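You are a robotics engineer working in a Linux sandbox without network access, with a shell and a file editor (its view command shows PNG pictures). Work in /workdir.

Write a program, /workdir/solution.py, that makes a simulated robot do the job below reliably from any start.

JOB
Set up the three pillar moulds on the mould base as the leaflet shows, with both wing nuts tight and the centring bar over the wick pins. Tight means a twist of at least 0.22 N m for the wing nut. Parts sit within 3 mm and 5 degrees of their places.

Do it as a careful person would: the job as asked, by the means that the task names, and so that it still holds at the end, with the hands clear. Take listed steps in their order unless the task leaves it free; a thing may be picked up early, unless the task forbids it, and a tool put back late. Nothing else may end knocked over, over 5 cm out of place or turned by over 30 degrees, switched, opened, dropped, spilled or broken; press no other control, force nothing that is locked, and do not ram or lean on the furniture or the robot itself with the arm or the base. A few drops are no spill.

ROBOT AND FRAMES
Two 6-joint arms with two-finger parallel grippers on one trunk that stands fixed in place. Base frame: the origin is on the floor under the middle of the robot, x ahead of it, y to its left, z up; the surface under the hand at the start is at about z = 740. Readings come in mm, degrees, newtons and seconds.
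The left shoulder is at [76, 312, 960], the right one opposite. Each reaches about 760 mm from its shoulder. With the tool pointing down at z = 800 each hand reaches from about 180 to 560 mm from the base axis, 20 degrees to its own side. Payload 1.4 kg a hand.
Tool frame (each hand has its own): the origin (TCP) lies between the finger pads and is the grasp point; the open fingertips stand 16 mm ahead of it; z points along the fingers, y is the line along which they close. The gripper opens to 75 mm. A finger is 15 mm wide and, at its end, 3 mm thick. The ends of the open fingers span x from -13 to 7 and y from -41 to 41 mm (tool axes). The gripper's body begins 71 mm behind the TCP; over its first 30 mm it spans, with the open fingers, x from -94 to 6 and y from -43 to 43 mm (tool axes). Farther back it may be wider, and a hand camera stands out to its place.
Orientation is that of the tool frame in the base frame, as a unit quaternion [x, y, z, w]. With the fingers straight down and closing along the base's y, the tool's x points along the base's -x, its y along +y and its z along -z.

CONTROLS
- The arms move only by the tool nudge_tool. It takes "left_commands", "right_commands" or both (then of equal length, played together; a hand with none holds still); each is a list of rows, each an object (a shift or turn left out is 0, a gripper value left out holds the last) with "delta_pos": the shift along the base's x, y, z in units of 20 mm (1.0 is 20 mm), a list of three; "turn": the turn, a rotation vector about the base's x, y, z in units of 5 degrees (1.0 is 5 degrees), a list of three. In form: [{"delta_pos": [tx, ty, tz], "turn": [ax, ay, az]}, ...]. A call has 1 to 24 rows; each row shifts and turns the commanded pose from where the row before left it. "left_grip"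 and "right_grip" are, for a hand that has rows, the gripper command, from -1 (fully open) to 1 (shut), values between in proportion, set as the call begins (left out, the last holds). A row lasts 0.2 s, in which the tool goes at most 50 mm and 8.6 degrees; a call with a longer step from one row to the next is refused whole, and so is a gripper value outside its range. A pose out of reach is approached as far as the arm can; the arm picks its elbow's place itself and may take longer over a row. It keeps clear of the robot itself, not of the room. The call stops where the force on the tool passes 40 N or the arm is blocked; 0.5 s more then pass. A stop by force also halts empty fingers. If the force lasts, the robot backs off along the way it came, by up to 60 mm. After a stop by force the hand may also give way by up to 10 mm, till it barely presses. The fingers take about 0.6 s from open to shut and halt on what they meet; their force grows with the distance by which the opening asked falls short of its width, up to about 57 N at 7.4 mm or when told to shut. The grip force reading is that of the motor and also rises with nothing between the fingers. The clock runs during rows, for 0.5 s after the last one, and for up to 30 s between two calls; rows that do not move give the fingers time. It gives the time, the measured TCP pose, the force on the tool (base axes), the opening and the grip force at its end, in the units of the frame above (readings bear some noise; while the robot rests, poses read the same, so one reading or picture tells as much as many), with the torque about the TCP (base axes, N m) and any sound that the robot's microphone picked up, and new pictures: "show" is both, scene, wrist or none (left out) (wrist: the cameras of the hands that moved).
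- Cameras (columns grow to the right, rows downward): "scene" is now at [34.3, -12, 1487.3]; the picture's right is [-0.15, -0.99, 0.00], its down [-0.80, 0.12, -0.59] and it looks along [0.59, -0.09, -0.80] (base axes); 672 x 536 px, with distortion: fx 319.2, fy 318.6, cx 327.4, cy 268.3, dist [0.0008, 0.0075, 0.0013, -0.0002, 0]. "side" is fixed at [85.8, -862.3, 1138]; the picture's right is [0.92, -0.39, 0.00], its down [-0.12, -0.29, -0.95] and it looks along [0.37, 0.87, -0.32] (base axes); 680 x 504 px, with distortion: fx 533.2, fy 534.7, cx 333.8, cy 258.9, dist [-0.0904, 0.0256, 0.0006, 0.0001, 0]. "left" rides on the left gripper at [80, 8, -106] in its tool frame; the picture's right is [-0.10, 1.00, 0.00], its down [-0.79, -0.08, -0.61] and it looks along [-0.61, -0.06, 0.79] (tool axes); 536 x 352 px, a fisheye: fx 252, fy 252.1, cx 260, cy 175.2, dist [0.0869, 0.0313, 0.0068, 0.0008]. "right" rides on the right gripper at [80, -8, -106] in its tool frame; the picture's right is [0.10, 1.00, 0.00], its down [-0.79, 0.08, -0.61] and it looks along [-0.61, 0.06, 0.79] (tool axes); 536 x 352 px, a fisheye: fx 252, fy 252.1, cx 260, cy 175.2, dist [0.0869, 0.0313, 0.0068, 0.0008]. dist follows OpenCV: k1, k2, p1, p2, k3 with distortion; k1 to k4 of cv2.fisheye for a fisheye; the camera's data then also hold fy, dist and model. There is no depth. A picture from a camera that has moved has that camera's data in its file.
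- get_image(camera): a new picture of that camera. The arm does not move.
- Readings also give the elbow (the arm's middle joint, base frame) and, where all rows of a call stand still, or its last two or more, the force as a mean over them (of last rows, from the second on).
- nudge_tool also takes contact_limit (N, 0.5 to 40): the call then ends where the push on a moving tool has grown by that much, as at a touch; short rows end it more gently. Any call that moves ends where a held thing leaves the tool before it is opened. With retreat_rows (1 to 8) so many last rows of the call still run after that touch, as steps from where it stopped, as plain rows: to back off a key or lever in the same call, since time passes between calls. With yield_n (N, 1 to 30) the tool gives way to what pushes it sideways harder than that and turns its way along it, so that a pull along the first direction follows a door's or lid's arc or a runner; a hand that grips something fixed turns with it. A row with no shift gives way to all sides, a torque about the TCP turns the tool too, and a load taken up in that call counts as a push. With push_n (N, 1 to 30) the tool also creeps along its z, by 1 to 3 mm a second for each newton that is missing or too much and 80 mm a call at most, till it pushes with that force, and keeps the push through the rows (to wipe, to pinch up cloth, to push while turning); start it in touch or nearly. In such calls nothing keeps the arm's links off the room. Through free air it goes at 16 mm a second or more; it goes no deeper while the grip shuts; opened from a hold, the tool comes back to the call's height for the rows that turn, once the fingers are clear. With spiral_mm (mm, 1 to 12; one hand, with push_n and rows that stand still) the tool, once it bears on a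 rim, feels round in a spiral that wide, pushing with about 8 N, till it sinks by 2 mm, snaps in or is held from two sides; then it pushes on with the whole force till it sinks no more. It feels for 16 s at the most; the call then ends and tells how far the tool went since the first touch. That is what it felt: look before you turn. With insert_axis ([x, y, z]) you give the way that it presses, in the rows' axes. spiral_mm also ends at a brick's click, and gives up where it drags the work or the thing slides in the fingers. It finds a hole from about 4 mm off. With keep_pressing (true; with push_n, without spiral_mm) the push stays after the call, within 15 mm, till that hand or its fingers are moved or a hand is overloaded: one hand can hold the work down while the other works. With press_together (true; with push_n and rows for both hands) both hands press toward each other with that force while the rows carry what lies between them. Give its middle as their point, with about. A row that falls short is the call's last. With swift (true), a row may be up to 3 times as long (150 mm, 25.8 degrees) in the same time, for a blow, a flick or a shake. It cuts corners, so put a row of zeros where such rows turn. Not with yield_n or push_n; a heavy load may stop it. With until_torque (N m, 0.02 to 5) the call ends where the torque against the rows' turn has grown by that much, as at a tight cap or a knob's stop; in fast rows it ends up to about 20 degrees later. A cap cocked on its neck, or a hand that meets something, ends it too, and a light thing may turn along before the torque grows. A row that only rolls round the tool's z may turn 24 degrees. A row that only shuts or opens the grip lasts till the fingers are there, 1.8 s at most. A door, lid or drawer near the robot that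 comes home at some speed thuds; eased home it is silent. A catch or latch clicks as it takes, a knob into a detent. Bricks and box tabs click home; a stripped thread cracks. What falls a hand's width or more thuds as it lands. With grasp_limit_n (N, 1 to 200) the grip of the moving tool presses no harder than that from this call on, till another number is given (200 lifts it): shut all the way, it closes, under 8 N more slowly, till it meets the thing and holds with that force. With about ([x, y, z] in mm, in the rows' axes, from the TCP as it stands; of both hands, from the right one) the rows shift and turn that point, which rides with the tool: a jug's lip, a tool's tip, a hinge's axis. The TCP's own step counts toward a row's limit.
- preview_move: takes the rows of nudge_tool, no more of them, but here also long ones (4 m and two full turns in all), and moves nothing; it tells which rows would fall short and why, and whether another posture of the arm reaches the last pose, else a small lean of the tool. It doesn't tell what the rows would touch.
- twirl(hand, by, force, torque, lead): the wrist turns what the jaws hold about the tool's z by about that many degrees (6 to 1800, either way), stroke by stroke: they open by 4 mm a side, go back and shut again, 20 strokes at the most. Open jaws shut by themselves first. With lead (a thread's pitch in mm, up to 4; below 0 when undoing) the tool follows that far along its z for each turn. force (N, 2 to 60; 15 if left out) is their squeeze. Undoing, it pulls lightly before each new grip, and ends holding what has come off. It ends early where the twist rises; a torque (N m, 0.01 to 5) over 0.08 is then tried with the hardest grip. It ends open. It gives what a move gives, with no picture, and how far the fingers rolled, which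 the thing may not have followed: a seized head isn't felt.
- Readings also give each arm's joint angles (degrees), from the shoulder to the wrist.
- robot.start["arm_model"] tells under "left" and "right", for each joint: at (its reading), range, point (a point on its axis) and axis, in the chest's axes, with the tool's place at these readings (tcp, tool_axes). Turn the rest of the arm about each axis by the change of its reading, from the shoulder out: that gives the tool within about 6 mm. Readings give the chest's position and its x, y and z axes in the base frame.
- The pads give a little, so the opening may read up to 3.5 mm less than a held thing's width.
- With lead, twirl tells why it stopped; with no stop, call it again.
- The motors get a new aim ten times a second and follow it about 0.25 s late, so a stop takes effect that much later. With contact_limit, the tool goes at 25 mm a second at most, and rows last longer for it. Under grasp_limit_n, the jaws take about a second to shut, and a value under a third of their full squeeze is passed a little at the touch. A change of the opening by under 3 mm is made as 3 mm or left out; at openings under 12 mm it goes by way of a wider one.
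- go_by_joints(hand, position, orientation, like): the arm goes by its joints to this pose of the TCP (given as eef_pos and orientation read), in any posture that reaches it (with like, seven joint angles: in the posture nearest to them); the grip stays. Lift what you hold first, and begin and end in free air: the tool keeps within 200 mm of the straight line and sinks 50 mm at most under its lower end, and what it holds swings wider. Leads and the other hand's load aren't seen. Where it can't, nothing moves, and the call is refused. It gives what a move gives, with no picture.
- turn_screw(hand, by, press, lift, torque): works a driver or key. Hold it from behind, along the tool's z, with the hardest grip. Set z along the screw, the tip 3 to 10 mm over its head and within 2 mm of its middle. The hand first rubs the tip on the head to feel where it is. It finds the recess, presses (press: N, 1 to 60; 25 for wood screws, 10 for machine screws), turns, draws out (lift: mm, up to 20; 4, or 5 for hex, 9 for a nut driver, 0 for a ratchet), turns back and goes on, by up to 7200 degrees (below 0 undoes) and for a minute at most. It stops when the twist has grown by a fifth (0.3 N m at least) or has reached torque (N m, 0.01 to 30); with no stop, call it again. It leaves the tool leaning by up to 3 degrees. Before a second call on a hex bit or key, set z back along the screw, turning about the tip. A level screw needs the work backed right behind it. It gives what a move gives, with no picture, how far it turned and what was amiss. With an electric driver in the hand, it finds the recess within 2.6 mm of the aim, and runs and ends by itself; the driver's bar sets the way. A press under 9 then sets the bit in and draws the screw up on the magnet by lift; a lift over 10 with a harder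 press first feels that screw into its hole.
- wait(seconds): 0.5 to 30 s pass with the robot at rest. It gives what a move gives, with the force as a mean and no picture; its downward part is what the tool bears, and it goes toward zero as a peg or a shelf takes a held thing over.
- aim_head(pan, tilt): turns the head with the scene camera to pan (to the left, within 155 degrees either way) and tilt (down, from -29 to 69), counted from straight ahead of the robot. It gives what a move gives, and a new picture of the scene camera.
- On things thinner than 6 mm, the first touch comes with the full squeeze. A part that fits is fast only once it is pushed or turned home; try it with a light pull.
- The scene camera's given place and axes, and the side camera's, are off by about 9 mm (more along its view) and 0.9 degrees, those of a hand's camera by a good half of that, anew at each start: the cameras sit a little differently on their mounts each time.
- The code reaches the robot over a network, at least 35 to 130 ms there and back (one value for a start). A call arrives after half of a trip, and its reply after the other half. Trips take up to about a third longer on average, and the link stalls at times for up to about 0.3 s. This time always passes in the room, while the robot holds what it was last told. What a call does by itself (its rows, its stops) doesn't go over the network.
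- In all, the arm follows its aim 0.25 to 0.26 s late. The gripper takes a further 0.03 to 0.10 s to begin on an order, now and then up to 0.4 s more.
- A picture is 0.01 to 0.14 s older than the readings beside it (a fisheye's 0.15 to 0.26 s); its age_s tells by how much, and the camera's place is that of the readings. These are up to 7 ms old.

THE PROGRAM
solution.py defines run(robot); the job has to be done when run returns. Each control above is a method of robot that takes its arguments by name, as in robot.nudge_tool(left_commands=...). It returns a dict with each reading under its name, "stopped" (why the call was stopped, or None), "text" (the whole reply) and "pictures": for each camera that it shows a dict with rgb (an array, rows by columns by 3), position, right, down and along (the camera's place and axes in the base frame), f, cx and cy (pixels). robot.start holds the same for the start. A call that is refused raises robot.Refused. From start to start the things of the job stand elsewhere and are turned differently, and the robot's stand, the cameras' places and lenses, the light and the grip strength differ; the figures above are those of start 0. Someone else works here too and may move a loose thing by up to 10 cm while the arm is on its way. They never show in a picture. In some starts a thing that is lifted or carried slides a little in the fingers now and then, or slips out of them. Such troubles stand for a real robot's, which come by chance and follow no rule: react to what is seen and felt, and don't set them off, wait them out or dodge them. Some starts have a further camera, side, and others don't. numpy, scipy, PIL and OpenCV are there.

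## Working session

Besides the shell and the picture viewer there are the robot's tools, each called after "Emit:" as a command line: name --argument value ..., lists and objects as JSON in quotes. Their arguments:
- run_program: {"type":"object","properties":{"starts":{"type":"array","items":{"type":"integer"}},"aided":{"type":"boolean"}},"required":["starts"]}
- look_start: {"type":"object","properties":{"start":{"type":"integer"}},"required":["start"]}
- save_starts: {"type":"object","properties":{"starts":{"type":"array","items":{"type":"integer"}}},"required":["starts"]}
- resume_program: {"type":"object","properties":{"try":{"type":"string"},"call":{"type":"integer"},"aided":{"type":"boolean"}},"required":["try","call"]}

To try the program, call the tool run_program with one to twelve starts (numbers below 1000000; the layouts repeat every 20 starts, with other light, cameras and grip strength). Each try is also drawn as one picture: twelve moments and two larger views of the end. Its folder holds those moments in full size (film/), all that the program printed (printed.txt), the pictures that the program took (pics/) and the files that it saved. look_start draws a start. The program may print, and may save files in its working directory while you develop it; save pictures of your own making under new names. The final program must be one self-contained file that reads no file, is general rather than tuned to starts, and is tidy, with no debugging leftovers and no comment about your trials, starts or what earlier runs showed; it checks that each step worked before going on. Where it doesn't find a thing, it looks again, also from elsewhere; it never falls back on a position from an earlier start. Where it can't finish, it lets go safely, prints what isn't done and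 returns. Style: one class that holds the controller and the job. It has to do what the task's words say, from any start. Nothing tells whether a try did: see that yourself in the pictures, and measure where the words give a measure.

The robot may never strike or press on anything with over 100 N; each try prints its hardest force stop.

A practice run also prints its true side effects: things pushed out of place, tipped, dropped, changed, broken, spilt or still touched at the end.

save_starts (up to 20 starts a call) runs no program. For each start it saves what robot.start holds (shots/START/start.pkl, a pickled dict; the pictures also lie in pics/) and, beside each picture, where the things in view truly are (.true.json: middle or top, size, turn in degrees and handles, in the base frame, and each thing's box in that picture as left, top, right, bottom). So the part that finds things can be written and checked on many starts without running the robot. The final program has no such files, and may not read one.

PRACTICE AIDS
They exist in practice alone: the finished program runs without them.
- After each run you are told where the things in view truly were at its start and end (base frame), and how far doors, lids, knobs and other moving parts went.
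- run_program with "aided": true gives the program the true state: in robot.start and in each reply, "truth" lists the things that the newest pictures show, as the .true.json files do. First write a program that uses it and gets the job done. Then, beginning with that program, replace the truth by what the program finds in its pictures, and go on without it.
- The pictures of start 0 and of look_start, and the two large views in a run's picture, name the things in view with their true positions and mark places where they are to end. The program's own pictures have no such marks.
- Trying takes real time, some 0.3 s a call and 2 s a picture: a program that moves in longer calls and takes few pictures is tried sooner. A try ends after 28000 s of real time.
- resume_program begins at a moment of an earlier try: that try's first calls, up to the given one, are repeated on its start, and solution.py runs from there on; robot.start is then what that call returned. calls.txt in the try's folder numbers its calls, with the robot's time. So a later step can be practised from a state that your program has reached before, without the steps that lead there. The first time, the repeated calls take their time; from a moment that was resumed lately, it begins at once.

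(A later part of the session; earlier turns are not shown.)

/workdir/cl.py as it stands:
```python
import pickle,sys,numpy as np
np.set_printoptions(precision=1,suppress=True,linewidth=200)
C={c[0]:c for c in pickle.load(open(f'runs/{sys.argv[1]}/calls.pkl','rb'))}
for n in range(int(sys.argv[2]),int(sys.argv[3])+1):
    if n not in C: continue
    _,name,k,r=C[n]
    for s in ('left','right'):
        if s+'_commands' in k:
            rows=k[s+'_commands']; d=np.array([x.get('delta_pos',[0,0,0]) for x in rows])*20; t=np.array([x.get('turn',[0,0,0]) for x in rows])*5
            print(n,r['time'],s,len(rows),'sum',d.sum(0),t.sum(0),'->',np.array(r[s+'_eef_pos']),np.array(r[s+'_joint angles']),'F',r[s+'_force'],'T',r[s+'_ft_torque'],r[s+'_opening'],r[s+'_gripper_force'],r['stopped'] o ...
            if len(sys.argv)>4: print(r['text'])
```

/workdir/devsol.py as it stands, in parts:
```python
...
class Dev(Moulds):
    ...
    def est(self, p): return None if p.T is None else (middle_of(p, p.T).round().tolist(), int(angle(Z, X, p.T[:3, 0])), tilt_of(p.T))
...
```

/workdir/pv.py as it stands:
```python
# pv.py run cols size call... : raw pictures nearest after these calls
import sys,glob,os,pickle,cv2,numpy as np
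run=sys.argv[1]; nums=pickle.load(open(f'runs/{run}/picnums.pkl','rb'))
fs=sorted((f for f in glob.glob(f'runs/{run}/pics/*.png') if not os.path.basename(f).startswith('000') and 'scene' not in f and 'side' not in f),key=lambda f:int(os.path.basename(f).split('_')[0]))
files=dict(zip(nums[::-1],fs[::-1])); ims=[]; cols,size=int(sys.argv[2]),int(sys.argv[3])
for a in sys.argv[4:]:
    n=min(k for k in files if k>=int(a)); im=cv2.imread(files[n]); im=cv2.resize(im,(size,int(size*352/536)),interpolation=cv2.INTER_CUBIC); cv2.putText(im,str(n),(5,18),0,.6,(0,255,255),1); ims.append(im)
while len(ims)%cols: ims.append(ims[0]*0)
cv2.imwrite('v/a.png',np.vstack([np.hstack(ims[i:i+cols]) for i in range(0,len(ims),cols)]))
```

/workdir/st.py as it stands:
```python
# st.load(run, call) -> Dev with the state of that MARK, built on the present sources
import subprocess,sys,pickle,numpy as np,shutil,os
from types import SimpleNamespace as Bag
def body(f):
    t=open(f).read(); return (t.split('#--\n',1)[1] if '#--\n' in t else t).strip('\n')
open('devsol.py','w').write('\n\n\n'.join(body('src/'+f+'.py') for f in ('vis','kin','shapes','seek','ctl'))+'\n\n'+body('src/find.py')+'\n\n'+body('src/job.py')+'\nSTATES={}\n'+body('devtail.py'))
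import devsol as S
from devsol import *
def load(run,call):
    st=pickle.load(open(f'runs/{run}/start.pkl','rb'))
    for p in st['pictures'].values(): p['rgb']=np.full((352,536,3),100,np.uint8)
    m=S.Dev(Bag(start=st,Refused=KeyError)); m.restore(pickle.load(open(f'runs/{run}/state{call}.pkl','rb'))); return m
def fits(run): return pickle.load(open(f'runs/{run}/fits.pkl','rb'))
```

```bash
cd /workdir; sed -n '/MARK large tube call 493/,$p' runs/045_start6/log.txt | grep -v "fit#\| wait " | cut -c1-170 | head -64
```

```text
== MARK large tube call 493 t 781.3
494 785.2 nudge l n16  [514.7 303.2 870.1] F[ 1.8 -0.9 -0.4] o59.5 
497 789.7 nudge l n14  [474.9 348.5 846.6] F[-0.1  0.   0.7] o59.5 
>> INSPECT medium tube ([508.0, 305.0, 789.0], 3, 1) ([514.0, 302.0, 789.0], 91.0, 0)
>> PLAN medium tube left cost 8.3 final True grasp 9 [507.1 305.6 749.3] [511.5 -84.  763.4] tilts 59 60 0
500 792.5 nudge l n1 {'left_grip': -0.52, 'grasp_limit_n': 200} [473.5 347.8 844.9] F[0.  0.3 0.2] o56.3 
501 794.2 nudge l n6  [481.4 336.5 844.9] F[ 0.8  1.  -0.1] o56.3 
504 797.0 nudge l n5  [494.7 322.8 834.4] F[-1.2  0.2  1.1] o56.3 
505 798.3 nudge l n4  [504.9 311.9 827.9] F[-0.4 -0.4  0.5] o56.3 
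506 799.5 nudge l n3  [509.9 309.2 823.1] F[-2.9 -0.9  1.8] o56.3 
507 800.6 nudge l n3  [508.  306.8 822.2] F[-2.4 -0.6  0.9] o56.3 
508 802.6 nudge l n1 {'left_grip': 1.0, 'grasp_limit_n': 15} [507.5 305.5 821.9] F[-1.   0.4 -0.2] o40.9 
509 804.8 nudge l n8  [506.8 304.4 850.1] F[-1.   0.1 -1.8] o40.9 
510 809.2 nudge l n19  [510.1 -94.2 970.1] F[-0.1 -1.2  0.1] o40.9 
511 810.6 nudge l n4  [508.4 -94.7 957.4] F[ 0.9 -1.6 -0.2] o40.9 
512 811.8 nudge l n3  [507.7 -95.8 961.4] F[-0.2  1.4 -1.6] o40.9 
513 812.9 nudge l n3  [508.3 -94.6 962.9] F[-0.2  2.  -1.4] o40.9 
514 814.1 nudge l n3  [510.1 -95.2 967.7] F[-0.4  1.9 -0.9] o40.9 
>> hover [  1.1  -2.5 130.9  -0.7  -0.5   0.1] [-0.4, 1.9, -0.9]
>> HOLD [-0.8  0.2  0.8 -0.1 -0.7  0.1] ([513.0, -87.0, 931.0], 10, 1) ([518.0, -88.0, 932.0], 144.0, 2)
517 819.3 nudge l n17  [ 512.1 -101.2  865.9] F[ 0.5 -1.6  1.5] o40.9 
518 820.6 nudge l n4  [ 512.2 -101.9  860. ] F[ 1.3 -1.3  1.5] o40.9 
519 822.0 nudge l n4  [ 511.9 -101.9  858.2] F[0.  0.3 2. ] o40.9 
520 823.3 nudge l n4  [ 510.5 -101.7  857.4] F[ 3.2 -4.   2.2] o40.9 
>> hover [ 5.5 -8.8 17.6 -1.9 -1.6  0.1] [3.2, -4.0, 2.2]
>> HOLD [-0.9  0.   1.1  0.  -1.2 -0. ] ([517.0, -94.0, 822.0], 10, 3) ([520.0, -95.0, 823.0], 144.0, 4)
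523 826.0 nudge l n4  [ 508.  -100.9  855.9] F[ 0.7 -3.6  1.9] o40.9 
524 827.3 nudge l n4  [508.5 -99.6 854.3] F[ 2.3 -4.9  3.3] o40.9 
525 828.7 nudge l n4  [509.2 -98.3 853.5] F[ 0.3 -3.6  3.5] o40.9 
526 830.0 nudge l n4  [510.7 -97.5 852.1] F[ 2.6 -5.5  3.1] o40.9 
>> hover [ 3.9 -8.3 13.8 -1.6 -0.7 -0. ] [2.6, -5.5, 3.1]
527 831.8 nudge l n6  [511.  -97.  849.9] F[ 1.6 -6.1  4.3] o40.9 
528 833.5 nudge l n6  [511.6 -97.2 848.1] F[ 1.9 -7.5  4.4] o40.9 
529 835.3 nudge l n6  [511.7 -97.2 845.4] F[ 2.9 -7.6  6. ] o40.9 
530 836.9 nudge l n5  [511.  -97.2 845. ] F[ 3.4 -8.2  5. ] o41.3 
531 838.4 nudge l n5  [509.1 -96.2 844.3] F[ 3.4 -7.9  7. ] o41.6 
>> lower [ 4.  -4.7  6.2 -1.2 -0.9  0.1] [3.4, -7.9, 7.0]
532 841.6 nudge l n13  [505.  -90.3 835.8] F[-0.5 -4.   9.8] o40.9 
533 844.8 nudge l n13  [505.6 -90.1 835.1] F[-0.7 -4.   9.9] o40.9 
534 845.9 nudge l n3  [505.6 -89.8 837.2] F[ 2.1 -5.9  5. ] o40.9 
>> press [-0.3  7.1 -0.1  3.3 -0.1 -0.2] [2.1, -5.9, 5.0]
>> PUSH True [-1.5  4.3  2.3  2.6 -0.1 -0.4] [0.7, -4.6, 6.1]
>>   is ([524.0, -82.0, 813.0], 142.0, 21)
537 848.1 nudge l n1 {'left_grip': -0.3866666666666667, 'grasp_limit_n': 200} [504.5 -86.6 832.5] F[ 2.  -6.1  4.8] o51.4 
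538 850.0 nudge l n7  [452.5 -67.7 832. ] F[-1.  -1.7  3.7] o52.1 
>> SEAT medium tube False ([512.0, -80.0, 806.0], 10, 1) ([473.0, -68.0, 788.0], 65.0, 121)
>> SETBACK medium tube it does not sit in its place call 540
541 855.7 nudge l n19  [166.8 331.2 967.9] F[ 1.6 -0.5  0. ] o52.1  | heard: thud
542 860.0 nudge r n18  [ 450.5 -115.3  888.3] F[-0.5 -0.4  1.1] o15.0 
545 865.2 nudge r n17  [ 492.5 -144.   927.7] F[-1.3  0.3 -0.3] o15.0 
>> INSPECT medium tube None ([-1353.0, -825.0, 21.0], 73.0, 90)
>> SETBACK medium tube things are not where they were call 547
>> SURVEY False ['medium tube']
548 872.0 nudge r n23  [ 118.9 -401.4  986.9] F[ 0.9 -1.1  0.6] o15.0 
549 876.3 nudge l n18  [463.3 303.  959.6] F[-0.6  0.3 -0.8] o52.1 
552 879.4 nudge l n7  [487.4 162.1 990. ] F[-0.9  0.5 -0.3] o52.1 
555 884.3 nudge l n16  [399.6 204.6 963.5] F[-1.5  1.7 -1.4] o52.1 
558 887.7 nudge l n8  [ 340.6  164.5 1016.5] F[ 1.7 -0.8  0.6] o52.1 
561 892.4 nudge l n15  [ 449.5  122.3 1022.6] F[-0.3  0.  -0.6] o52.1 
564 896.7 nudge l n13  [174.9 299.5 990.5] F[ 1.6 -1.1  1.1] o52.1 
565 902.2 nudge r n24  [ 444.4 -417.8  959.2] F[-1.4 -0.9  0.1] o15.0 
568 905.8 nudge r n9  [ 539.5 -248.4  932.1] F[-1.  -1.7 -0.2] o15.0 
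571 910.5 nudge r n15  [ 436.9 -458.8  961.3] F[-0.5 -0.1 -0.4] o15.0 
574 913.6 nudge r n7  [ 378.6 -339.7  967.8] F[ 1.6 -1.2  0.7] o15.0 
```

```bash
cd /workdir; python pv.py 045_start6 2 750 515 521 535 539; python cl.py 045_start6 510 533 | cut -c1-200; python - <<'E'
from st import *
m=load('045_start6',493)
print(m.base.T)
for p in m.parts: print(p.name,p.seated,m.est(p))
E
```

```text
510 809.2 left 19 sum [   0.8 -399.6  116.2] [ 6.1 -2.4 52.9] -> [510.1 -94.2 970.1] [ 51.4  50.    0.   50.7  37.3 139.3  44.9] F [-0.1, -1.2, 0.1] T [0.01, 0.03, 0.0] 40.9 13.1 
511 810.6 left 4 sum [-1.9 -1.  -7.4] [-0.5 -0.2 -0.1] -> [508.4 -94.7 957.4] [ 51.6  49.7   0.   53.8  34.5 139.4  44.9] F [0.9, -1.6, -0.2] T [0.0, 0.04, -0.04] 40.9 12.9 
512 811.8 left 3 sum [-0.4 -1.2  5. ] [-0.8 -0.1 -0.2] -> [507.7 -95.8 961.4] [ 51.7  49.1   0.   54.4  33.9 139.3  45. ] F [-0.2, 1.4, -1.6] T [-0.01, 0.02, 0.0] 40.9 12.9 
513 812.9 left 3 sum [ 1.4  1.7 -2.2] [0.3 0.3 0.3] -> [508.3 -94.6 962.9] [ 51.5  49.1   0.   54.   34.6 139.3  45.5] F [-0.2, 2.0, -1.4] T [-0.02, 0.02, -0.03] 40.9 12.5 
514 814.1 left 3 sum [1.4 1.9 1.2] [ 0.3 -0.4  0.1] -> [510.1 -95.2 967.7] [ 51.5  49.1   0.   53.1  34.8 139.4  45.2] F [-0.4, 1.9, -0.9] T [-0.05, 0.0, 0.04] 40.9 12.9 
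517 819.3 left 17 sum [  -2.5    1.1 -117.2] [-0.6  1.5 -0.1] -> [ 512.1 -101.2  865.9] [ 51.3  53.1   0.   70.1  11.6 138.1  46.4] F [0.5, -1.6, 1.5] T [0.01, -0.01, -0.02] 40.9 12.8 
518 820.6 left 4 sum [ -3.7   7.6 -13.3] [3.2 1.9 0.2] -> [ 512.2 -101.9  860. ] [ 51.4  54.2   0.   69.   12.5 138.1  46.8] F [1.3, -1.3, 1.5] T [-0.09, -0.09, -0.07] 40.9 12.7 
519 822.0 left 4 sum [-5.1  6.8 -7.4] [ 2.6  1.3 -0.1] -> [ 511.9 -101.9  858.2] [ 51.4  54.6   0.   68.3  13.4 138.1  46.9] F [0.0, 0.3, 2.0] T [-0.17, -0.09, -0.06] 40.9 12.9 
520 823.3 left 4 sum [-3.3  7.5 -2.6] [ 2.   0.8 -0.1] -> [ 510.5 -101.7  857.4] [ 51.7  54.4   0.   69.3  12.2 138.8  46.3] F [3.2, -4.0, 2.2] T [-0.21, -0.14, 0.0] 40.9 12.7 
523 826.0 left 4 sum [-4.   7.7 -7.1] [ 1.9  2.7 -0.4] -> [ 508.  -100.9  855.9] [ 51.5  54.4   0.   68.3  14.8 137.3  46.4] F [0.7, -3.6, 1.9] T [-0.23, -0.17, 0.0] 40.9 12.7 
524 827.3 left 4 sum [-0.2 10.  -6.2] [1.5 0.8 0.8] -> [508.5 -99.6 854.3] [ 51.3  54.4   0.   68.7  14.4 137.3  46.4] F [2.3, -4.9, 3.3] T [-0.26, -0.09, -0.02] 40.9 13.5 
525 828.7 left 4 sum [-0.9  8.4 -5.4] [1.6 1.  0.6] -> [509.2 -98.3 853.5] [ 51.2  54.8   0.   67.9  15.6 137.3  47.2] F [0.3, -3.6, 3.5] T [-0.26, -0.16, -0.01] 40.9 13.5 
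526 830.0 left 4 sum [-1.6  7.  -4.1] [1.6 0.6 0. ] -> [510.7 -97.5 852.1] [ 51.   54.8   0.   68.5  14.6 137.2  46.7] F [2.6, -5.5, 3.1] T [-0.35, -0.16, 0.0] 40.9 12.7 
527 831.8 left 6 sum [ -2.8   5.8 -10.9] [1.6 0.6 0. ] -> [511.  -97.  849.9] [ 51.   54.7   0.   69.3  13.4 137.4  46.8] F [1.6, -6.1, 4.3] T [-0.33, -0.15, 0.02] 40.9 13.6 
528 833.5 left 6 sum [-3.9  5.4 -7.4] [ 2.  1. -0.] -> [511.6 -97.2 848.1] [ 51.   55.1   0.   69.3  13.  137.4  46.5] F [1.9, -7.5, 4.4] T [-0.38, -0.13, -0.05] 40.9 13.1 
529 835.3 left 6 sum [-4.3  6.2 -5.7] [1.9 1.2 0. ] -> [511.7 -97.2 845.4] [ 51.   55.5   0.   69.1  12.9 137.6  46.6] F [2.9, -7.6, 6.0] T [-0.45, -0.15, -0.05] 40.9 13.9 
530 836.9 left 5 sum [-4.1  5.7 -1.8] [ 1.4  1.1 -0.2] -> [511.  -97.2 845. ] [ 51.1  55.4   0.   69.2  12.9 137.7  46.7] F [3.4, -8.2, 5.0] T [-0.44, -0.19, 0.02] 41.3 13.7 
531 838.4 left 5 sum [-4.8  4.8 -3.7] [ 1.5  1.2 -0.2] -> [509.1 -96.2 844.3] [ 51.2  55.2   0.   69.5  13.2 137.7  46.7] F [3.4, -7.9, 7.0] T [-0.49, -0.23, -0.01] 41.6 16.6 
532 841.6 left 13 sum [  3.6 -15.4  -9. ] [-4.1  0.  -0.7] -> [505.  -90.3 835.8] [ 51.3  56.1   0.   69.   15.2 138.2  44.7] F [-0.5, -4.0, 9.8] T [-0.1, -0.09, -0.07] 40.9 13.5 
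533 844.8 left 13 sum [-0.3  0.1 -7.9] [-0. -0. -0.] -> [505.6 -90.1 835.1] [ 51.5  56.4   0.   69.   14.6 139.1  44.4] F [-0.7, -4.0, 9.9] T [-0.12, -0.07, 0.01] 40.9 13.5 
[[ -0.2  -1.    0.  511.5]
 [  1.   -0.2   0.  -84. ]
 [  0.    0.    1.  740.9]
 [  0.    0.    0.    1. ]]
large seal True ([501.0, -25.0, 766.0], -19, 0)
medium seal True ([511.0, -84.0, 766.0], -49, 0)
small seal True ([522.0, -143.0, 766.0], 25, 0)
large wick pin True ([501.0, -25.0, 809.0], -79, 0)
medium wick pin True ([511.0, -84.0, 809.0], -49, 0)
small wick pin True ([522.0, -143.0, 809.0], -19, 0)
large tube True ([501.0, -25.0, 803.0], -49, 0)
medium tube False ([507.0, 304.0, 788.0], 0, 1)
small tube False ([526.0, 154.0, 787.0], 1, 2)
clamp plate False ([491.0, -368.0, 760.0], 0, 0)
wing nut False ([363.0, -250.0, 752.0], 15, 141)
wing nut False ([372.0, -304.0, 752.0], 116, 117)
centring bar False ([478.0, -491.0, 749.0], 33, 4)
```

View /workdir/v/a.png

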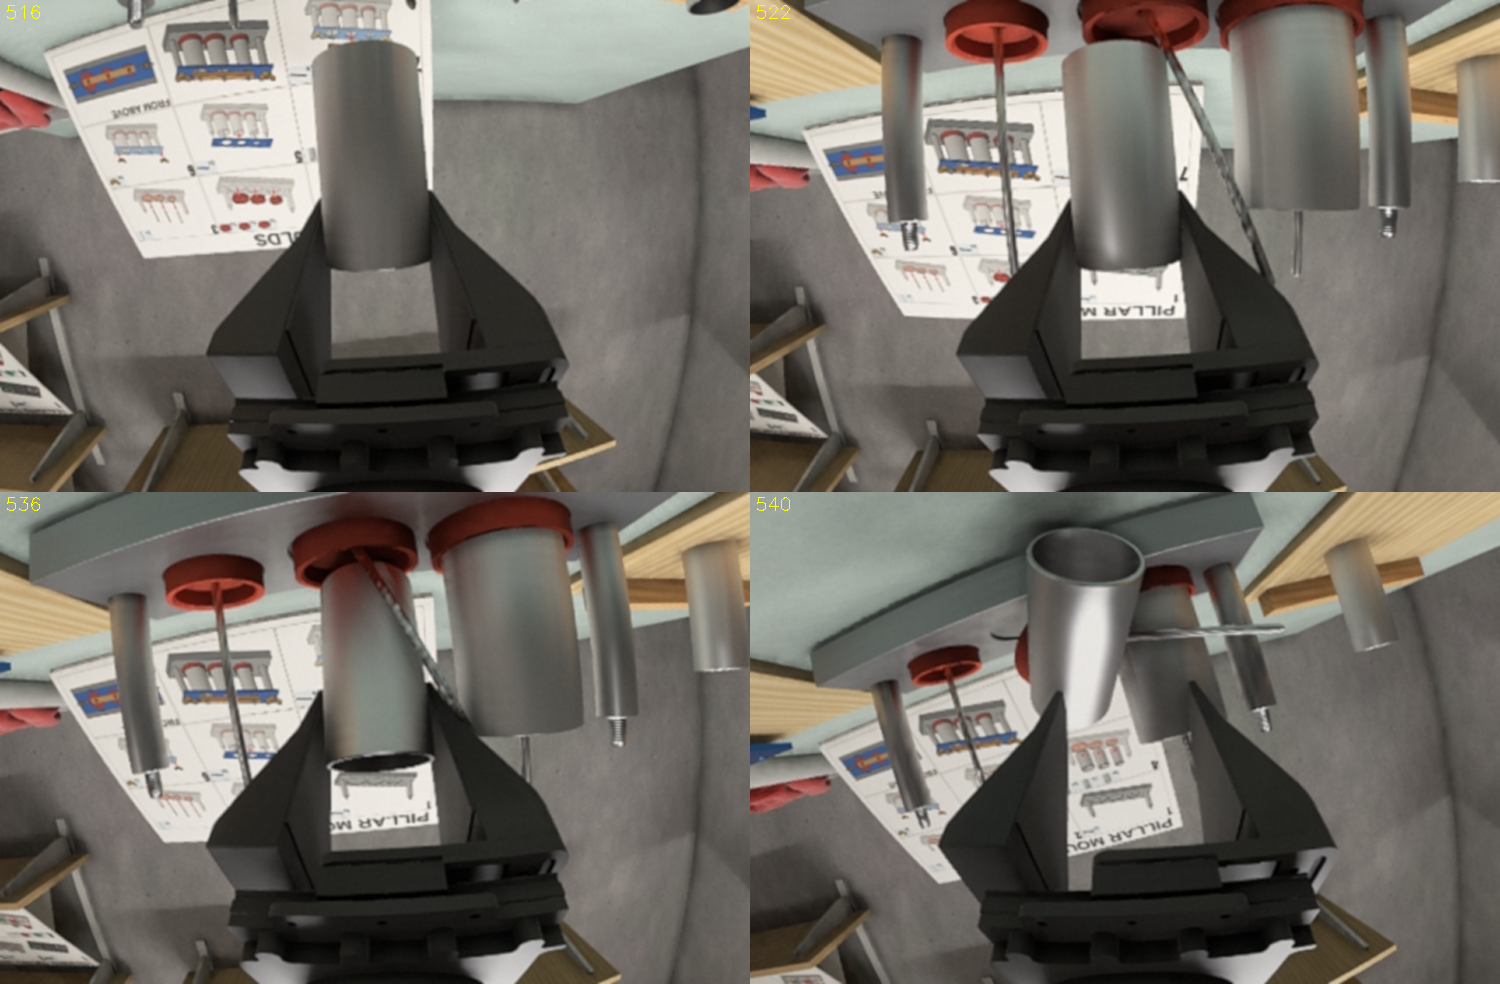

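```bash
cd /workdir; python - <<'E'
import pickle
S=pickle.load(open('runs/045_start6/snaps.pkl','rb'))
for s in S:
    if 300<s['n']<541:
        print(s['n'],s['side'],[(t['centre'],t['tilt']) for t in s['truth'] if 'pin' in t['name'] and t['centre'][1]<100 ])
E
grep -n "PLAN\|SEAT" runs/045_start6/log.txt | cut -c1-170 | head -16
```

```text
303 left [([507.0, -25.0, 830.0], 1)]
316 left [([507.0, -26.0, 808.0], 0)]
320 left [([506.0, -26.0, 808.0], 1)]
324 left [([506.0, -26.0, 808.0], 1)]
328 left [([506.0, -26.0, 808.0], 1)]
332 left [([506.0, -26.0, 808.0], 1)]
343 left [([506.0, -26.0, 808.0], 1), ([553.0, -13.0, 901.0], 3)]
350 left [([506.0, -26.0, 808.0], 1), ([514.0, -82.0, 842.0], 1)]
356 left [([506.0, -26.0, 808.0], 1), ([511.0, -77.0, 831.0], 1)]
371 left [([506.0, -26.0, 808.0], 2), ([513.0, -76.0, 826.0], 2)]
376 left [([506.0, -26.0, 808.0], 2), ([513.0, -80.0, 831.0], 1)]
391 left [([505.0, -26.0, 808.0], 2), ([511.0, -78.0, 815.0], 10)]
395 left [([505.0, -26.0, 808.0], 2), ([510.0, -78.0, 815.0], 10)]
399 left [([505.0, -26.0, 808.0], 2), ([510.0, -78.0, 815.0], 10)]
402 left [([505.0, -26.0, 808.0], 2), ([510.0, -78.0, 815.0], 10)]
406 left [([505.0, -26.0, 808.0], 2), ([510.0, -78.0, 815.0], 10)]
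416 left [([505.0, -26.0, 808.0], 2), ([510.0, -78.0, 815.0], 10), ([564.0, -77.0, 861.0], 1)]
423 left [([505.0, -26.0, 808.0], 2), ([510.0, -78.0, 815.0], 10), ([523.0, -146.0, 844.0], 0)]
429 left [([505.0, -26.0, 808.0], 2), ([510.0, -78.0, 815.0], 10), ([526.0, -142.0, 832.0], 0)]
442 left [([505.0, -26.0, 808.0], 2), ([510.0, -78.0, 815.0], 9), ([526.0, -142.0, 808.0], 2)]
446 left [([505.0, -26.0, 808.0], 2), ([510.0, -78.0, 815.0], 9), ([526.0, -142.0, 808.0], 2)]
451 left [([505.0, -26.0, 808.0], 2), ([510.0, -78.0, 815.0], 9), ([526.0, -142.0, 808.0], 2)]
454 left [([505.0, -26.0, 808.0], 2), ([510.0, -78.0, 815.0], 9), ([526.0, -142.0, 808.0], 2)]
458 left [([505.0, -26.0, 808.0], 2), ([510.0, -78.0, 815.0], 9), ([526.0, -142.0, 808.0], 2)]
472 left [([505.0, -26.0, 808.0], 2), ([510.0, -78.0, 815.0], 9), ([526.0, -142.0, 808.0], 2)]
477 left [([505.0, -26.0, 808.0], 2), ([510.0, -78.0, 815.0], 9), ([526.0, -142.0, 808.0], 2)]
488 left [([505.0, -26.0, 808.0], 2), ([510.0, -78.0, 814.0], 9), ([526.0, -142.0, 808.0], 2)]
492 left [([505.0, -26.0, 808.0], 2), ([510.0, -78.0, 814.0], 9), ([526.0, -142.0, 808.0], 2)]
496 left [([505.0, -26.0, 808.0], 2), ([510.0, -78.0, 814.0], 9), ([526.0, -142.0, 808.0], 2)]
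499 left [([505.0, -26.0, 808.0], 2), ([510.0, -78.0, 814.0], 9), ([526.0, -142.0, 808.0], 2)]
503 left [([505.0, -26.0, 808.0], 2), ([510.0, -78.0, 814.0], 9), ([526.0, -142.0, 808.0], 2)]
516 left [([505.0, -26.0, 808.0], 2), ([510.0, -78.0, 814.0], 9), ([526.0, -142.0, 808.0], 2)]
522 left [([505.0, -26.0, 808.0], 2), ([502.0, -68.0, 811.0], 23), ([526.0, -142.0, 808.0], 2)]
536 left [([505.0, -26.0, 808.0], 2), ([504.0, -64.0, 812.0], 25), ([526.0, -142.0, 808.0], 3)]
540 left [([505.0, -26.0, 808.0], 2), ([483.0, -37.0, 793.0], 73), ([526.0, -142.0, 808.0], 3)]
285:>> PLAN large seal left cost 3.1 final True grasp 4 [380.5 252.7 748.8] [500.9 -25.  759.4] tilts 23 24 0
351:>> SEAT large seal True ([501.0, -25.0, 766.0], -19, 0) ([507.0, -25.0, 766.0], -77.0, 0)
379:>> PLAN medium seal left cost 3.8 final True grasp 5 [449.9 127.9 749. ] [511.5 -84.  759.4] tilts 36 36 0
450:>> SEAT medium seal True ([511.0, -84.0, 766.0], -49, 0) ([517.0, -84.0, 765.0], -152.0, 0)
477:>> PLAN small seal right cost 4.3 final True grasp 10 [377.  154.7 747. ] [ 522.1 -143.1  759.4] tilts 7 12 0
541:>> SEAT small seal True ([522.0, -143.0, 766.0], 25, 0) ([527.0, -144.0, 766.0], -165.0, 2)
568:>> PLAN large wick pin left cost 8.2 final True grasp 6 [592.3 292.8 751.1] [500.9 -25.  745.9] tilts 25 26 0
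636:>> SEAT large wick pin True ([501.0, -25.0, 809.0], -79, 0) ([506.0, -26.0, 808.0], -152.0, 1)
662:>> PLAN medium wick pin left cost 12.1 final True grasp 11 [601.6 222.7 751. ] [511.5 -84.  745.9] tilts 34 36 0
763:>> SEAT medium wick pin True ([511.0, -84.0, 809.0], -49, 0) ([510.0, -78.0, 815.0], -88.0, 10)
787:>> PLAN small wick pin left cost 12.4 final True grasp 12 [613.1 154.5 750.9] [ 522.1 -143.1  745.9] tilts 47 46 0
857:>> SEAT small wick pin True ([522.0, -143.0, 809.0], -19, 0) ([526.0, -142.0, 808.0], -86.0, 2)
881:>> PLAN large tube left cost 3.1 final True grasp 7 [554.5 221.4 748.6] [500.9 -25.  763.4] tilts 35 36 0
948:>> SEAT large tube True ([501.0, -25.0, 803.0], -49, 0) ([507.0, -25.0, 803.0], -87.0, 0)
970:>> PLAN medium tube left cost 8.3 final True grasp 9 [507.1 305.6 749.3] [511.5 -84.  763.4] tilts 59 60 0
1040:>> SEAT medium tube False ([512.0, -80.0, 806.0], 10, 1) ([473.0, -68.0, 788.0], 65.0, 121)
```

```bash
cd /workdir; sed -n 662,763p runs/045_start6/log.txt | grep -v "base pic\| wait " | cut -c1-150 | tail -62; python fv.py 045_start6 3 500 $(sed -n 662,763p runs/045_start6/log.txt | grep "medium wick pin pic" | tail -1 | sed 's/.*fit#\([0-9]*\).*/\1 \1w/')
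```

```text
344 567.0 nudge l n6  [512.4 -94.2 893.5] F[-1.3  1.5 -1.3] o2.4 
345 568.1 nudge l n3  [511.6 -93.6 888.6] F[ 2.1 -1.4  0.5] o2.4 
346 569.3 nudge l n3  [511.2 -92.8 891.4] F[ 2.7 -1.8  0.1] o2.4 
347 570.5 nudge l n3  [512.1 -93.  893.3] F[ 2.2 -2.1  1.2] o2.4 
348 571.6 nudge l n3  [511.  -93.7 893.7] F[-1.1 -0.5 -1.1] o2.4 
>> hover [-0.3 -1.  35.  -0.1 -0.   0. ] [-1.1, -0.5, -1.1]
   fit#713 medium seal pic[350] score 0.89 seen 128 d [-0.3  0.2  0.  -0.  -0.   0. ]
   fit#714 medium seal pic[350] score 0.89 seen 128 d [-0.3  0.2  0.  -0.  -0.   0. ]
351 574.6 nudge l n6  [510.3 -90.3 885. ] F[ 2.  -2.9  0.5] o2.4 
352 575.8 nudge l n3  [510.8 -87.5 881.6] F[-5.   3.6 -1.2] o2.4 
353 576.9 nudge l n3  [511.2 -88.1 883.3] F[ 1.5 -1.8  0.2] o2.4 
354 578.1 nudge l n3  [509.4 -87.4 882.7] F[ 1.5  1.  -0.8] o2.4 
>> hover [-0.7  1.9 21.1  0.   0.2  0.2] [1.5, 1.0, -0.8]
   fit#717 medium seal pic[356] score 0.77 seen 150 d [-0.5  0.4 -0.   0.   0.   0. ]
   fit#718 medium seal pic[356] score 0.77 seen 150 d [-0.5  0.4 -0.   0.   0.   0. ]
357 580.5 nudge l n3  [510.9 -88.7 883.7] F[ 0.3 -0.2 -0.4] o2.4 
358 581.6 nudge l n3  [511.5 -88.2 882.9] F[-1.   1.5 -0.4] o2.4 
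359 582.8 nudge l n3  [511.5 -87.7 880.9] F[-2.3  2.5  0.1] o2.4 
360 584.0 nudge l n3  [512.2 -87.5 880.9] F[-1.5  0.9 -0.1] o2.4 
>> hover [ 0.6 -0.4 20.2  0.1 -0.1 -0.2] [-1.5, 0.9, -0.1]
361 585.9 nudge l n7  [513.7 -88.8 876.9] F[ 0.7 -1.5  3.3] o2.4 
362 587.7 nudge l n6  [515.9 -91.3 876.8] F[ 1.3 -0.9  4.4] o2.4 
363 589.5 nudge l n6  [515.  -92.1 876.3] F[ 0.8 -1.3  5.1] o2.4 
>> lower [ 6.4 -7.  15.3 -1.5 -1.3  0.1] [0.8, -1.3, 5.1]
364 592.6 nudge l n13  [513.2 -90.4 876.2] F[-0.1  1.4  3.3] o2.4 
365 595.8 nudge l n13  [510.6 -87.4 874.5] F[-2.8  2.3  5.7] o2.4 
366 599.0 nudge l n13  [509.5 -85.5 873. ] F[-2.   1.1  9.6] o2.4 
367 602.1 nudge l n13  [508.5 -85.2 871.3] F[-1.9  1.5 12.7] o2.4 
368 605.3 nudge l n13  [507.7 -85.9 870.1] F[-1.6  1.6 15.9] o2.4 
369 606.8 nudge l n5  [511.  -86.9 876.4] F[-2.   1.7  0.7] o2.4 
>> press [-0.3  1.3 15.7  0.2  0.1  0.1] [-2.0, 1.7, 0.7]
>> PUSH False [ 0.3  3.3 16.3 -0.3 -0.2  0.3] [-2.2, 2.0, 0.6]
>>   is ([513.0, -76.0, 826.0], -86.0, 2)
372 609.4 nudge l n4  [511.6 -88.7 877.1] F[-3.2  2.7  0.7] o2.4 
373 610.6 nudge l n3  [510.1 -91.  880.4] F[ 0.8 -0.9 -0.4] o2.4 
374 611.8 nudge l n3  [510.3 -91.5 882.7] F[ 2.2 -1.8  0.2] o2.4 
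>> hover [ 0.  -0.2 22.5 -0.1 -0.1 -0.2] [2.2, -1.8, 0.2]
   fit#723 medium seal pic[376] score 0.80 seen 152 d [-0.4  0.3 -0.   0.   0.   0. ]
   fit#724 medium seal pic[376] score 0.80 seen 152 d [-0.4  0.3 -0.   0.   0.   0. ]
377 614.1 nudge l n3  [510.2 -90.1 883.1] F[ 2.8 -2.1 -0.6] o2.4 
378 615.3 nudge l n3  [509.5 -89.1 880.6] F[ 2.8 -2.   0.8] o2.4 
379 616.5 nudge l n3  [509.6 -89.3 881.1] F[-0.1  0.7 -0.4] o2.4 
380 617.6 nudge l n3  [510.4 -88.9 881.5] F[-1.7  1.  -0.8] o2.4 
>> hover [-0.1 -0.6 20.3 -0.1 -0.1  0.1] [-1.7, 1.0, -0.8]
381 619.6 nudge l n7  [512.6 -90.7 875.2] F[ 0.3 -1.7  1.2] o2.4 
382 621.1 nudge l n5  [512.8 -90.5 874.1] F[ 2.1 -0.9  2.8] o2.4 
383 622.7 nudge l n5  [512.1 -91.  873.7] F[0.9 0.3 3.8] o2.4 
384 624.3 nudge l n5  [512.2 -91.6 873.1] F[-1.4  0.9  3.6] o2.4 
>> lower [ 4.  -2.8 11.8 -0.7 -0.7  0. ] [-1.4, 0.9, 3.6]
385 627.4 nudge l n13  [512.2 -90.5 873.1] F[-0.3 -0.4  2.6] o2.4 
386 630.6 nudge l n13  [508.8 -88.4 871.4] F[-1.9  1.7  5.2] o2.8 
387 633.8 nudge l n13  [507.6 -87.4 869.9] F[-0.5  0.3  8.9] o2.8 
388 636.9 nudge l n13  [502.9 -84.  859.4] F[-3.4  2.   9.5] o2.8 
389 638.1 nudge l n3  [503.9 -85.8 864.7] F[-1.6  0.   1.2] o2.8 
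>> press [-7.4  6.6  3.9  1.1  1.  -0. ] [-1.6, 0.0, 1.2]
>> PUSH True [-7.8  6.9  4.1  0.7  1.   0. ] [0.0, 0.7, -0.3]
>>   is ([511.0, -78.0, 815.0], -87.0, 10)
392 640.3 nudge l n1 {'left_grip': 0.6266666666666667, 'grasp_limit_n': 200} [503.6 -85.6 864.3] F[ 2.2 -1.6  0.6] o13.6 
393 642.2 nudge l n7  [488.1 -66.4 901.7] F[ 2.  -0.6 -0.6] o13.6 
   fit#729 medium wick pin pic[395] score 0.63 seen 239 d [ 0.1 -0.1 -0.   0.7 -0.3  0. ]
   fit#730 medium wick pin pic[395] score 0.63 seen 239 d [ 0.1 -0.2  0.   0.8 -0.2  0. ]
>> SEAT medium wick pin True ([511.0, -84.0, 809.0], -49, 0) ([510.0, -78.0, 815.0], -88.0, 10)
```

View /workdir/v/a.png

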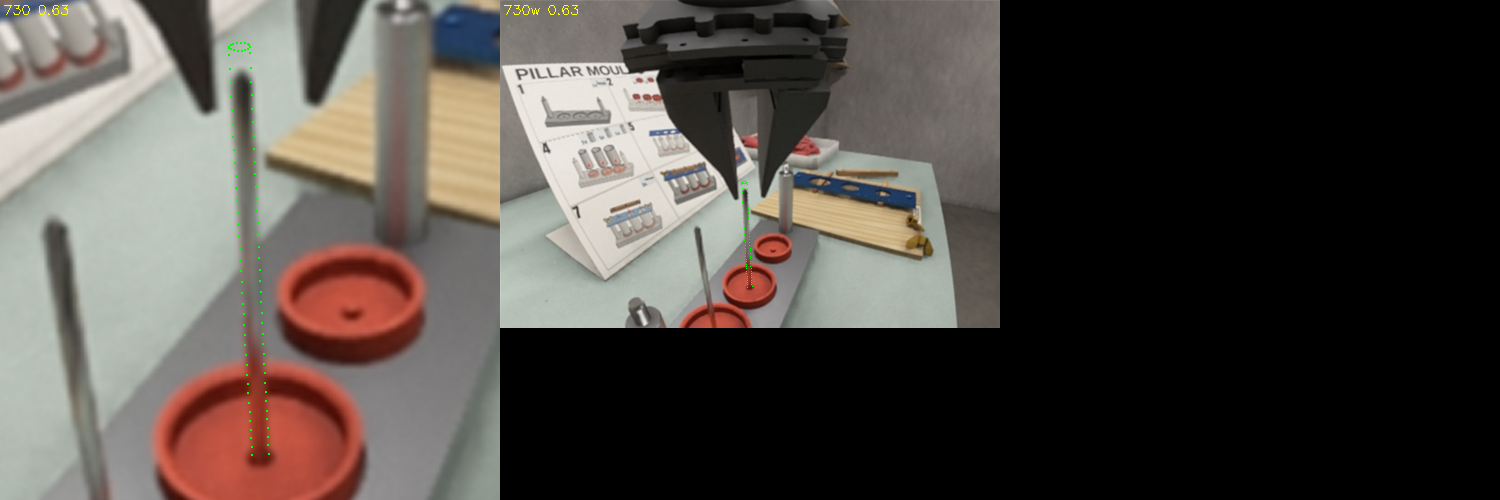

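```bash
cd /workdir; python - <<'E'
import glob,re
for kind in ('pin','tube','seal','plate'):
  print(kind)
  for f in sorted(glob.glob('runs/04[45]_*/log.txt')):
    L=[l for l in open(f) if l.startswith('>>')]; cur=''; out=[]
    for i,l in enumerate(L):
        if l.startswith('>> PLAN'): cur=l
        if l.startswith('>> PUSH') and kind in cur:
            v=[float(x) for x in re.findall(r'-?\d+\.?\d*',l.split(']')[0])]
            t=re.findall(r'-?\d+\.?\d*',L[i+1])
            out.append(f"{l.split()[2][0]} {(v[0]**2+v[1]**2)**.5:.1f} h{v[2]:.1f} ({t[2][:3] if t else ''},{t[-1] if t else ''})")
    print(f.split('/')[1][1:].replace('_start',':'),' | '.join(out))
E
```

```text
pin
44:0 T 1.4 h2.0 (808,1) | T 1.5 h-1.7 (808,1) | T 0.5 h-0.8 (808,0)
44:1 T 0.3 h0.1 (808,1) | T 2.1 h3.8 (808,3) | T 0.5 h0.3 (808,1)
44:11 T 0.6 h-0.7 (808,2) | F 6.0 h12.3 (822,1) | T 1.7 h-1.8 (808,1) | T 1.9 h-1.0 (808,1)
44:15 F 3.7 h13.6 (822,1) | T 1.8 h-0.5 (808,2) | T 2.3 h-2.2 (808,1) | T 0.5 h-0.8 (809,1)
44:19 T 0.5 h2.2 (808,1) | F 1.0 h15.9 (826,2) | T 2.0 h-0.4 (810,2) | T 0.7 h-1.1 (808,2)
44:2 
45:1 F 3.6 h13.7 (822,1) | T 0.2 h-0.3 (808,2) | T 0.1 h-0.1 (808,1) | T 0.4 h-0.1 (808,1)
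45:13 
45:14 T 1.8 h-1.9 (808,0) | T 2.1 h-3.2 (808,1) | T 0.4 h-0.2 (808,1)
45:16 T 0.5 h0.5 (808,2) | T 0.9 h-1.6 (808,1) | T 1.3 h-2.0 (808,3)
45:17 T 1.7 h-1.2 (808,1) | T 2.1 h-2.2 (808,1) | T 0.8 h1.8 (808,0)
45:18 F 3.0 h15.4 (822,1) | F 3.3 h15.2 (822,1) | F 1.7 h14.2 (821,2) | T 1.8 h0.5 (808,1) | T 1.5 h-1.8 (808,1) | T 1.4 h-1.8 (808,1)
45:2 T 1.3 h-1.1 (808,1) | T 1.0 h-0.2 (808,1) | T 1.4 h-1.5 (808,1)
45:4 T 2.8 h-0.7 (808,1) | T 0.6 h1.0 (808,1) | T 0.1 h-0.2 (808,1)
45:6 T 1.2 h-1.9 (808,0) | F 3.3 h16.3 (826,2) | T 10.4 h4.1 (815,10) | T 2.4 h-1.5 (808,2)
45:8 T 1.3 h-1.2 (808,1) | T 1.8 h-1.7 (808,1) | T 0.4 h0.2 (808,1)
tube
44:0 T 3.0 h1.2 (803,0) | T 0.9 h-0.7 (803,1) | T 2.4 h-1.2 (803,178)
44:1 F 0.5 h6.8 (811,3) | T 1.1 h-1.3 (803,0) | T 0.9 h0.0 (805,1) | T 0.4 h-1.3 (803,0)
44:11 T 1.3 h-1.3 (803,1) | F 0.6 h6.5 (811,177) | T 1.0 h-0.5 (804,179) | T 0.5 h-0.9 (804,179)
44:15 T 1.0 h-2.0 (803,0) | T 0.8 h-0.8 (803,1) | T 1.4 h-1.1 (804,2)
44:19 T 0.6 h-1.2 (803,1) | T 0.1 h-1.8 (803,179) | F 1.9 h6.0 (811,176) | T 0.4 h-1.4 (803,179)
44:2 
45:1 T 0.2 h-1.4 (803,0) | T 0.2 h-1.5 (803,0) | T 2.3 h-1.2 (803,1)
45:13 
45:14 T 0.8 h-1.6 (803,0) | T 0.4 h-1.1 (803,179) | T 1.6 h-1.3 (803,1)
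45:16 T 1.3 h-1.5 (803,180) | F 3.3 h6.9 (812,1) | T 0.6 h-1.6 (803,1) | T 0.4 h-2.0 (803,1)
45:17 T 5.6 h0.5 (805,176) | T 0.6 h-1.4 (804,2) | T 1.2 h-1.4 (803,1)
45:18 T 0.8 h-0.1 (804,0) | T 2.4 h-0.0 (804,178) | F 3.7 h7.7 (812,1) | T 1.3 h-1.0 (803,0)
45:2 F 1.5 h7.8 (812,2) | T 1.4 h-1.7 (803,0) | T 6.8 h3.8 (809,7) | T 0.1 h-1.9 (803,0)
45:4 T 0.4 h-1.9 (803,0) | T 0.9 h-1.0 (804,1) | T 1.0 h-1.5 (803,179)
45:6 T 0.6 h-1.3 (803,1) | T 4.6 h2.3 (813,21)
45:8 T 0.7 h-1.4 (803,0) | T 1.3 h-1.3 (803,1) | T 0.8 h-1.0 (803,1)
seal
44:0 T 0.3 h0.6 (768,1) | T 1.3 h-1.9 (766,0) | T 0.2 h-0.2 (766,2)
44:1 T 1.1 h-0.9 (766,1) | T 0.7 h0.4 (767,1) | T 0.7 h-1.1 (766,1)
44:11 T 0.2 h-1.2 (766,1) | T 2.2 h2.6 (769,0) | T 0.3 h-0.7 (766,0)
44:15 T 2.6 h2.6 (770,1) | T 0.9 h2.8 (768,1) | T 0.6 h-0.4 (766,2)
44:19 T 0.5 h-0.7 (766,0) | T 0.4 h1.1 (768,1) | T 0.2 h-1.3 (766,2)
44:2 T 1.1 h-1.8 (766,0) | T 0.6 h-1.5 (766,1)
45:1 T 0.8 h-1.5 (766,1) | T 0.1 h-0.3 (766,0) | T 0.4 h-0.1 (767,3)
45:13 
45:14 T 0.8 h-1.3 (766,1) | T 1.7 h1.3 (768,1) | T 1.2 h-0.9 (766,2)
45:16 T 1.4 h-1.5 (766,1) | T 0.4 h1.1 (767,1) | T 3.0 h1.3 (768,6)
45:17 T 1.0 h-0.9 (767,2) | T 4.0 h-1.5 (767,3) | T 0.5 h-1.3 (766,2)
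45:18 T 1.9 h1.4 (768,1) | T 0.8 h0.3 (766,2) | T 0.1 h-1.5 (766,0)
45:2 T 0.9 h0.5 (767,1) | T 0.4 h-1.5 (766,1) | T 1.7 h-1.3 (766,1)
45:4 T 2.1 h1.3 (768,1) | T 0.6 h-2.1 (767,4) | T 0.4 h-1.3 (766,2)
45:6 T 1.1 h-1.6 (766,0) | T 0.6 h-1.3 (766,0) | T 0.5 h-1.8 (766,2)
45:8 T 1.0 h-1.1 (767,2) | T 0.5 h-0.8 (766,2) | T 1.2 h-1.1 (766,1)
plate
44:0 T 0.1 h-0.0 (846,0)
44:1 T 0.5 h-0.2 (846,1)
44:11 T 0.8 h-0.2 (846,1)
44:15 T 0.2 h-0.8 (846,0)
44:19 T 0.7 h0.3 (846,0)
44:2 
45:1 T 0.3 h0.7 (847,0)
45:13 
45:14 T 0.4 h0.3 (847,1)
45:16 T 0.1 h1.0 (848,0)
45:17 T 1.6 h1.7 (846,0)
45:18 T 0.7 h0.1 (846,1)
45:2 T 0.1 h1.5 (848,1)
45:4 T 1.2 h-0.1 (846,1)
45:6 
45:8 T 0.8 h-0.3 (846,1)
```

```bash
cd /workdir; sed -n '/^def outline/,$p' src/vis.py; grep -h "meet the robot" runs/*/log.txt | grep -v "^>>" | sed 's/F\[.*row [0-9]*: //' | cut -c1-150 | awk '{print $4,$6,$7,$8,$9}' | sort | uniq -c | sort -rn | head -20; grep -l "meet the robot" runs/*/log.txt; grep -h -o "row [0-9]*: [a-z' ]*;" runs/04*/log.txt | sed 's/row [0-9]*//' | sort | uniq -c
```

```text
def outline(v, shape, T, others=(), mates=()):
    """What the view should show of a shape at T and of the mates that are fixed to it, with the others in the way."""
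    bodies = [(shape, T), *((mate, T @ at) for mate, at in mates)]
    e = np.concatenate([edges_seen(v, *body, [*bodies, *others]) for body in bodies])
    uv = pixel(v, e[:, :3])
    along = pixel(v, e[:, :3] + .1 * e[:, 3:6]) - uv
    return Bag(P=put(inv(T), e[:, :3]), uv=uv, normal=unit(along[:, ::-1] * [1, -1]), line=e[:, 7] > 0, channels=e[:, 8:],
               span=np.minimum(np.linalg.norm(along, axis=1) * 10 * e[:, 6], 6))


def profiles(v, o, reach):
    """Edge strength across each outline point, every half pixel."""
    s = np.arange(-2 * reach - 3, 2 * reach + 3.1) / 2
    along = o.normal[:, ::-1] * [1, -1]
    uv = o.uv[:, None, None] + o.normal[:, None, None] * s[:, None, None] + along[:, None, None] * np.c_[[-1, 0, 1]]
    I = sample(v.channels, uv).mean(2) * o.channels[:, None]
    step = np.linalg.norm(I[:, 4:-2] - I[:, 2:-4], axis=2)
    dip = np.maximum(np.minimum(I[:, 6:, 0], I[:, :-6, 0]) - I[:, 3:-3, 0], 0)
    dip = np.where(dip > 0, (I[:, 6:, 0] + I[:, :-6, 0]) / 2 - I[:, 3:-3, 0], 0)
    return s[3:-3], np.where(o.line[:, None], dip, step)


def match(v, o, reach):
    """The nearest clear edge across each outline point: its offset in pixels and its weight."""
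    s, g = profiles(v, o, reach)
    mid, before, after = g[:, 1:-1], g[:, :-2], g[:, 2:]
    worth = (mid >= before) * (mid > after) * mid / (mid + 12) * np.exp(-(s[1:-1] / reach) ** 2)
    i = np.arange(len(g)), worth.argmax(1)
    offset = s[1:-1][i[1]] + .25 * (after[i] - before[i]) / np.maximum(2 * mid[i] - before[i] - after[i], 1e-3)
    weight = (worth[i] > 0) * mid[i] ** 2 / (mid[i] ** 2 + 36)
    return np.clip(offset, -reach, reach), weight


def fit(views, shape, T, doubt, others=(), reaches=(5, 3, 2, 2), prior=None, slack=.01, mates=()):
    """Move the shape till its edges lie on those in the views.

    doubt is how far (mm, degrees) the prior may be off; each view may be shifted by about slack mm."""
    prior = T if prior is None else prior
    n = 6 + 2 * len(views)
    stiff = np.diag([0] * 6 + [(np.linalg.norm(v.T[:3, 3] - T[:3, 3]) / v.f[0] / slack) ** 2 for v in views for _ in 'uv'])
    stiff[:6, :6] = np.diag(1 / np.array(doubt, float) ** 2) if np.ndim(doubt) == 1 else np.linalg.inv(doubt)
    shifts = np.zeros((len(views), 2))
    for reach in reaches:
        rows, misses, weights, spans = [], [], [], []
        for i, v in enumerate(views):
            o = outline(v, shape, T, others, mates)
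            if len(o.P) > 5:
                A = np.zeros((len(o.P), n))
                A[:, :6] = np.transpose([((pixel(v, put(moved(T, d), o.P)) - o.uv) * o.normal).sum(1) * 20
                                         for d in np.eye(6) / 20])
                A[:, 6 + 2 * i:8 + 2 * i] = o.normal
                o.uv = o.uv + shifts[i]
                offset, weight = match(v, o, reach)
                rows, misses, weights, spans = rows + [A], misses + [-offset], weights + [weight], spans + [o.span]
        if not rows:
            return Bag(T=T, score=0., seen=0., info=stiff[:6, :6])
        A, r, weight, span = map(np.concatenate, (rows, misses, weights, spans))
        d = np.zeros(n)
        for soft in (reach / 2, reach / 3, reach / 4, reach / 5):
            w = .5 * weight * span / (1 + ((r + A @ d) / soft) ** 2)
            info = A.T @ (A * w[:, None]) + stiff
            d = -np.linalg.solve(info, A.T @ (w * r) + stiff @ np.r_[gap(T, prior), shifts.ravel()])
        T, shifts = moved(T, d[:6]), shifts + d[6:].reshape(-1, 2)
    return Bag(T=T, score=(weight * span) @ np.exp(-(r + A @ d) ** 2) / span.sum(), seen=span.sum(),
               info=np.linalg.inv(np.linalg.inv(info)[:6, :6]))


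def grain(image):
    """Edge direction as a doubled-angle vector that saturates with contrast."""
    gx, gy = (cv2.Sobel(image, -1, *d).reshape(image.shape[:2] + (-1,)) / 8 for d in ((1, 0), (0, 1)))
    return np.dstack([(gx * gx - gy * gy).sum(2), 2 * (gx * gy).sum(2)]) / ((gx * gx + gy * gy).sum(2) + 30)[..., None]


def slide(views, shape, T, reach, others=(), mates=(), turns=(0,), level=False):
    """Try shifts within reach pixels, across the line of sight or on the level; gives the pose that the views bear out best."""
    outlines = [outline(v, shape, T, others, mates) for v in views]
    P = np.concatenate([o.P for o in outlines])
    if len(P) < 6:
        return T
    middle, last = put(T, P).mean(0), views[-1]
    axis = Z if level else unit(middle - last.T[:3, 3])
    across = unit(np.cross(axis, X if level else last.T[:3, 1]))
    a, b, spins = spread(*[np.arange(-reach, reach + .1, 1.5)] * 2, turns)
    R = spin(axis, spins)
    shifts = (np.outer(a, across) + np.outer(b, np.cross(axis, across))) * np.linalg.norm(middle - last.T[:3, 3]) / last.f[0]
    poses, votes = frames(middle + shifts - R @ middle, R) @ T, 0
    stride = 1 + len(P) // 400
    for v, o in zip(views, outlines):
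        if len(o.P):
            if not hasattr(v, 'grain'):
                v.grain = cv2.GaussianBlur(grain(v.channels[..., :3]) * v.free[..., None], (0, 0), 1.2)
            doubled = np.c_[o.normal[:, 0] ** 2 - o.normal[:, 1] ** 2, 2 * o.normal.prod(1)] * o.span[:, None]
            points = np.insert(o.P, 3, 1, axis=1)[::stride].astype(np.float32)
            batches = np.array_split((inv(v.T) @ poses)[:, :3].swapaxes(1, 2).astype(np.float32), 1 + len(poses) // 400)
            votes = votes + np.concatenate([sample(v.grain, lens(v, points @ B)).reshape(len(B), -1) @ doubled[::stride].ravel()
                                            for B in batches])
    return poses[np.argmax(votes * (1 - .15 * (a * a + b * b) / reach ** 2))]
      3 r [260.5 194.1 806.7] the
      1 r [260.5 194.2 806.7] the
      1 r [260.1 194.2 806.5] the
      1 r [230.1 183. 819.6] the
      1 r [230.1 183. 819.2] the
      1 r [185. 193.8 849.4] the
      1 r [178. 172.8 875.3] the
      1 l [227.7 305.9 839.9] the
      1 l [227.2 306.7 838.7] the
      1 l [223.9 306.6 869.9] the
      1 l [221.2 290.1 840.4] the
      1 l [219.7 301.7 868.6] the
      1 l [219.6 301.7 868.6] the
      1 l [219.4 301.7 868.8] the
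      1 l [219.2 302. 868.8] the
runs/032_start13/log.txt
runs/036_start16/log.txt
runs/045_start13/log.txt
      1 : the arm can't take that pose from this posture;
      7 : the arm would meet the robot's body;
```

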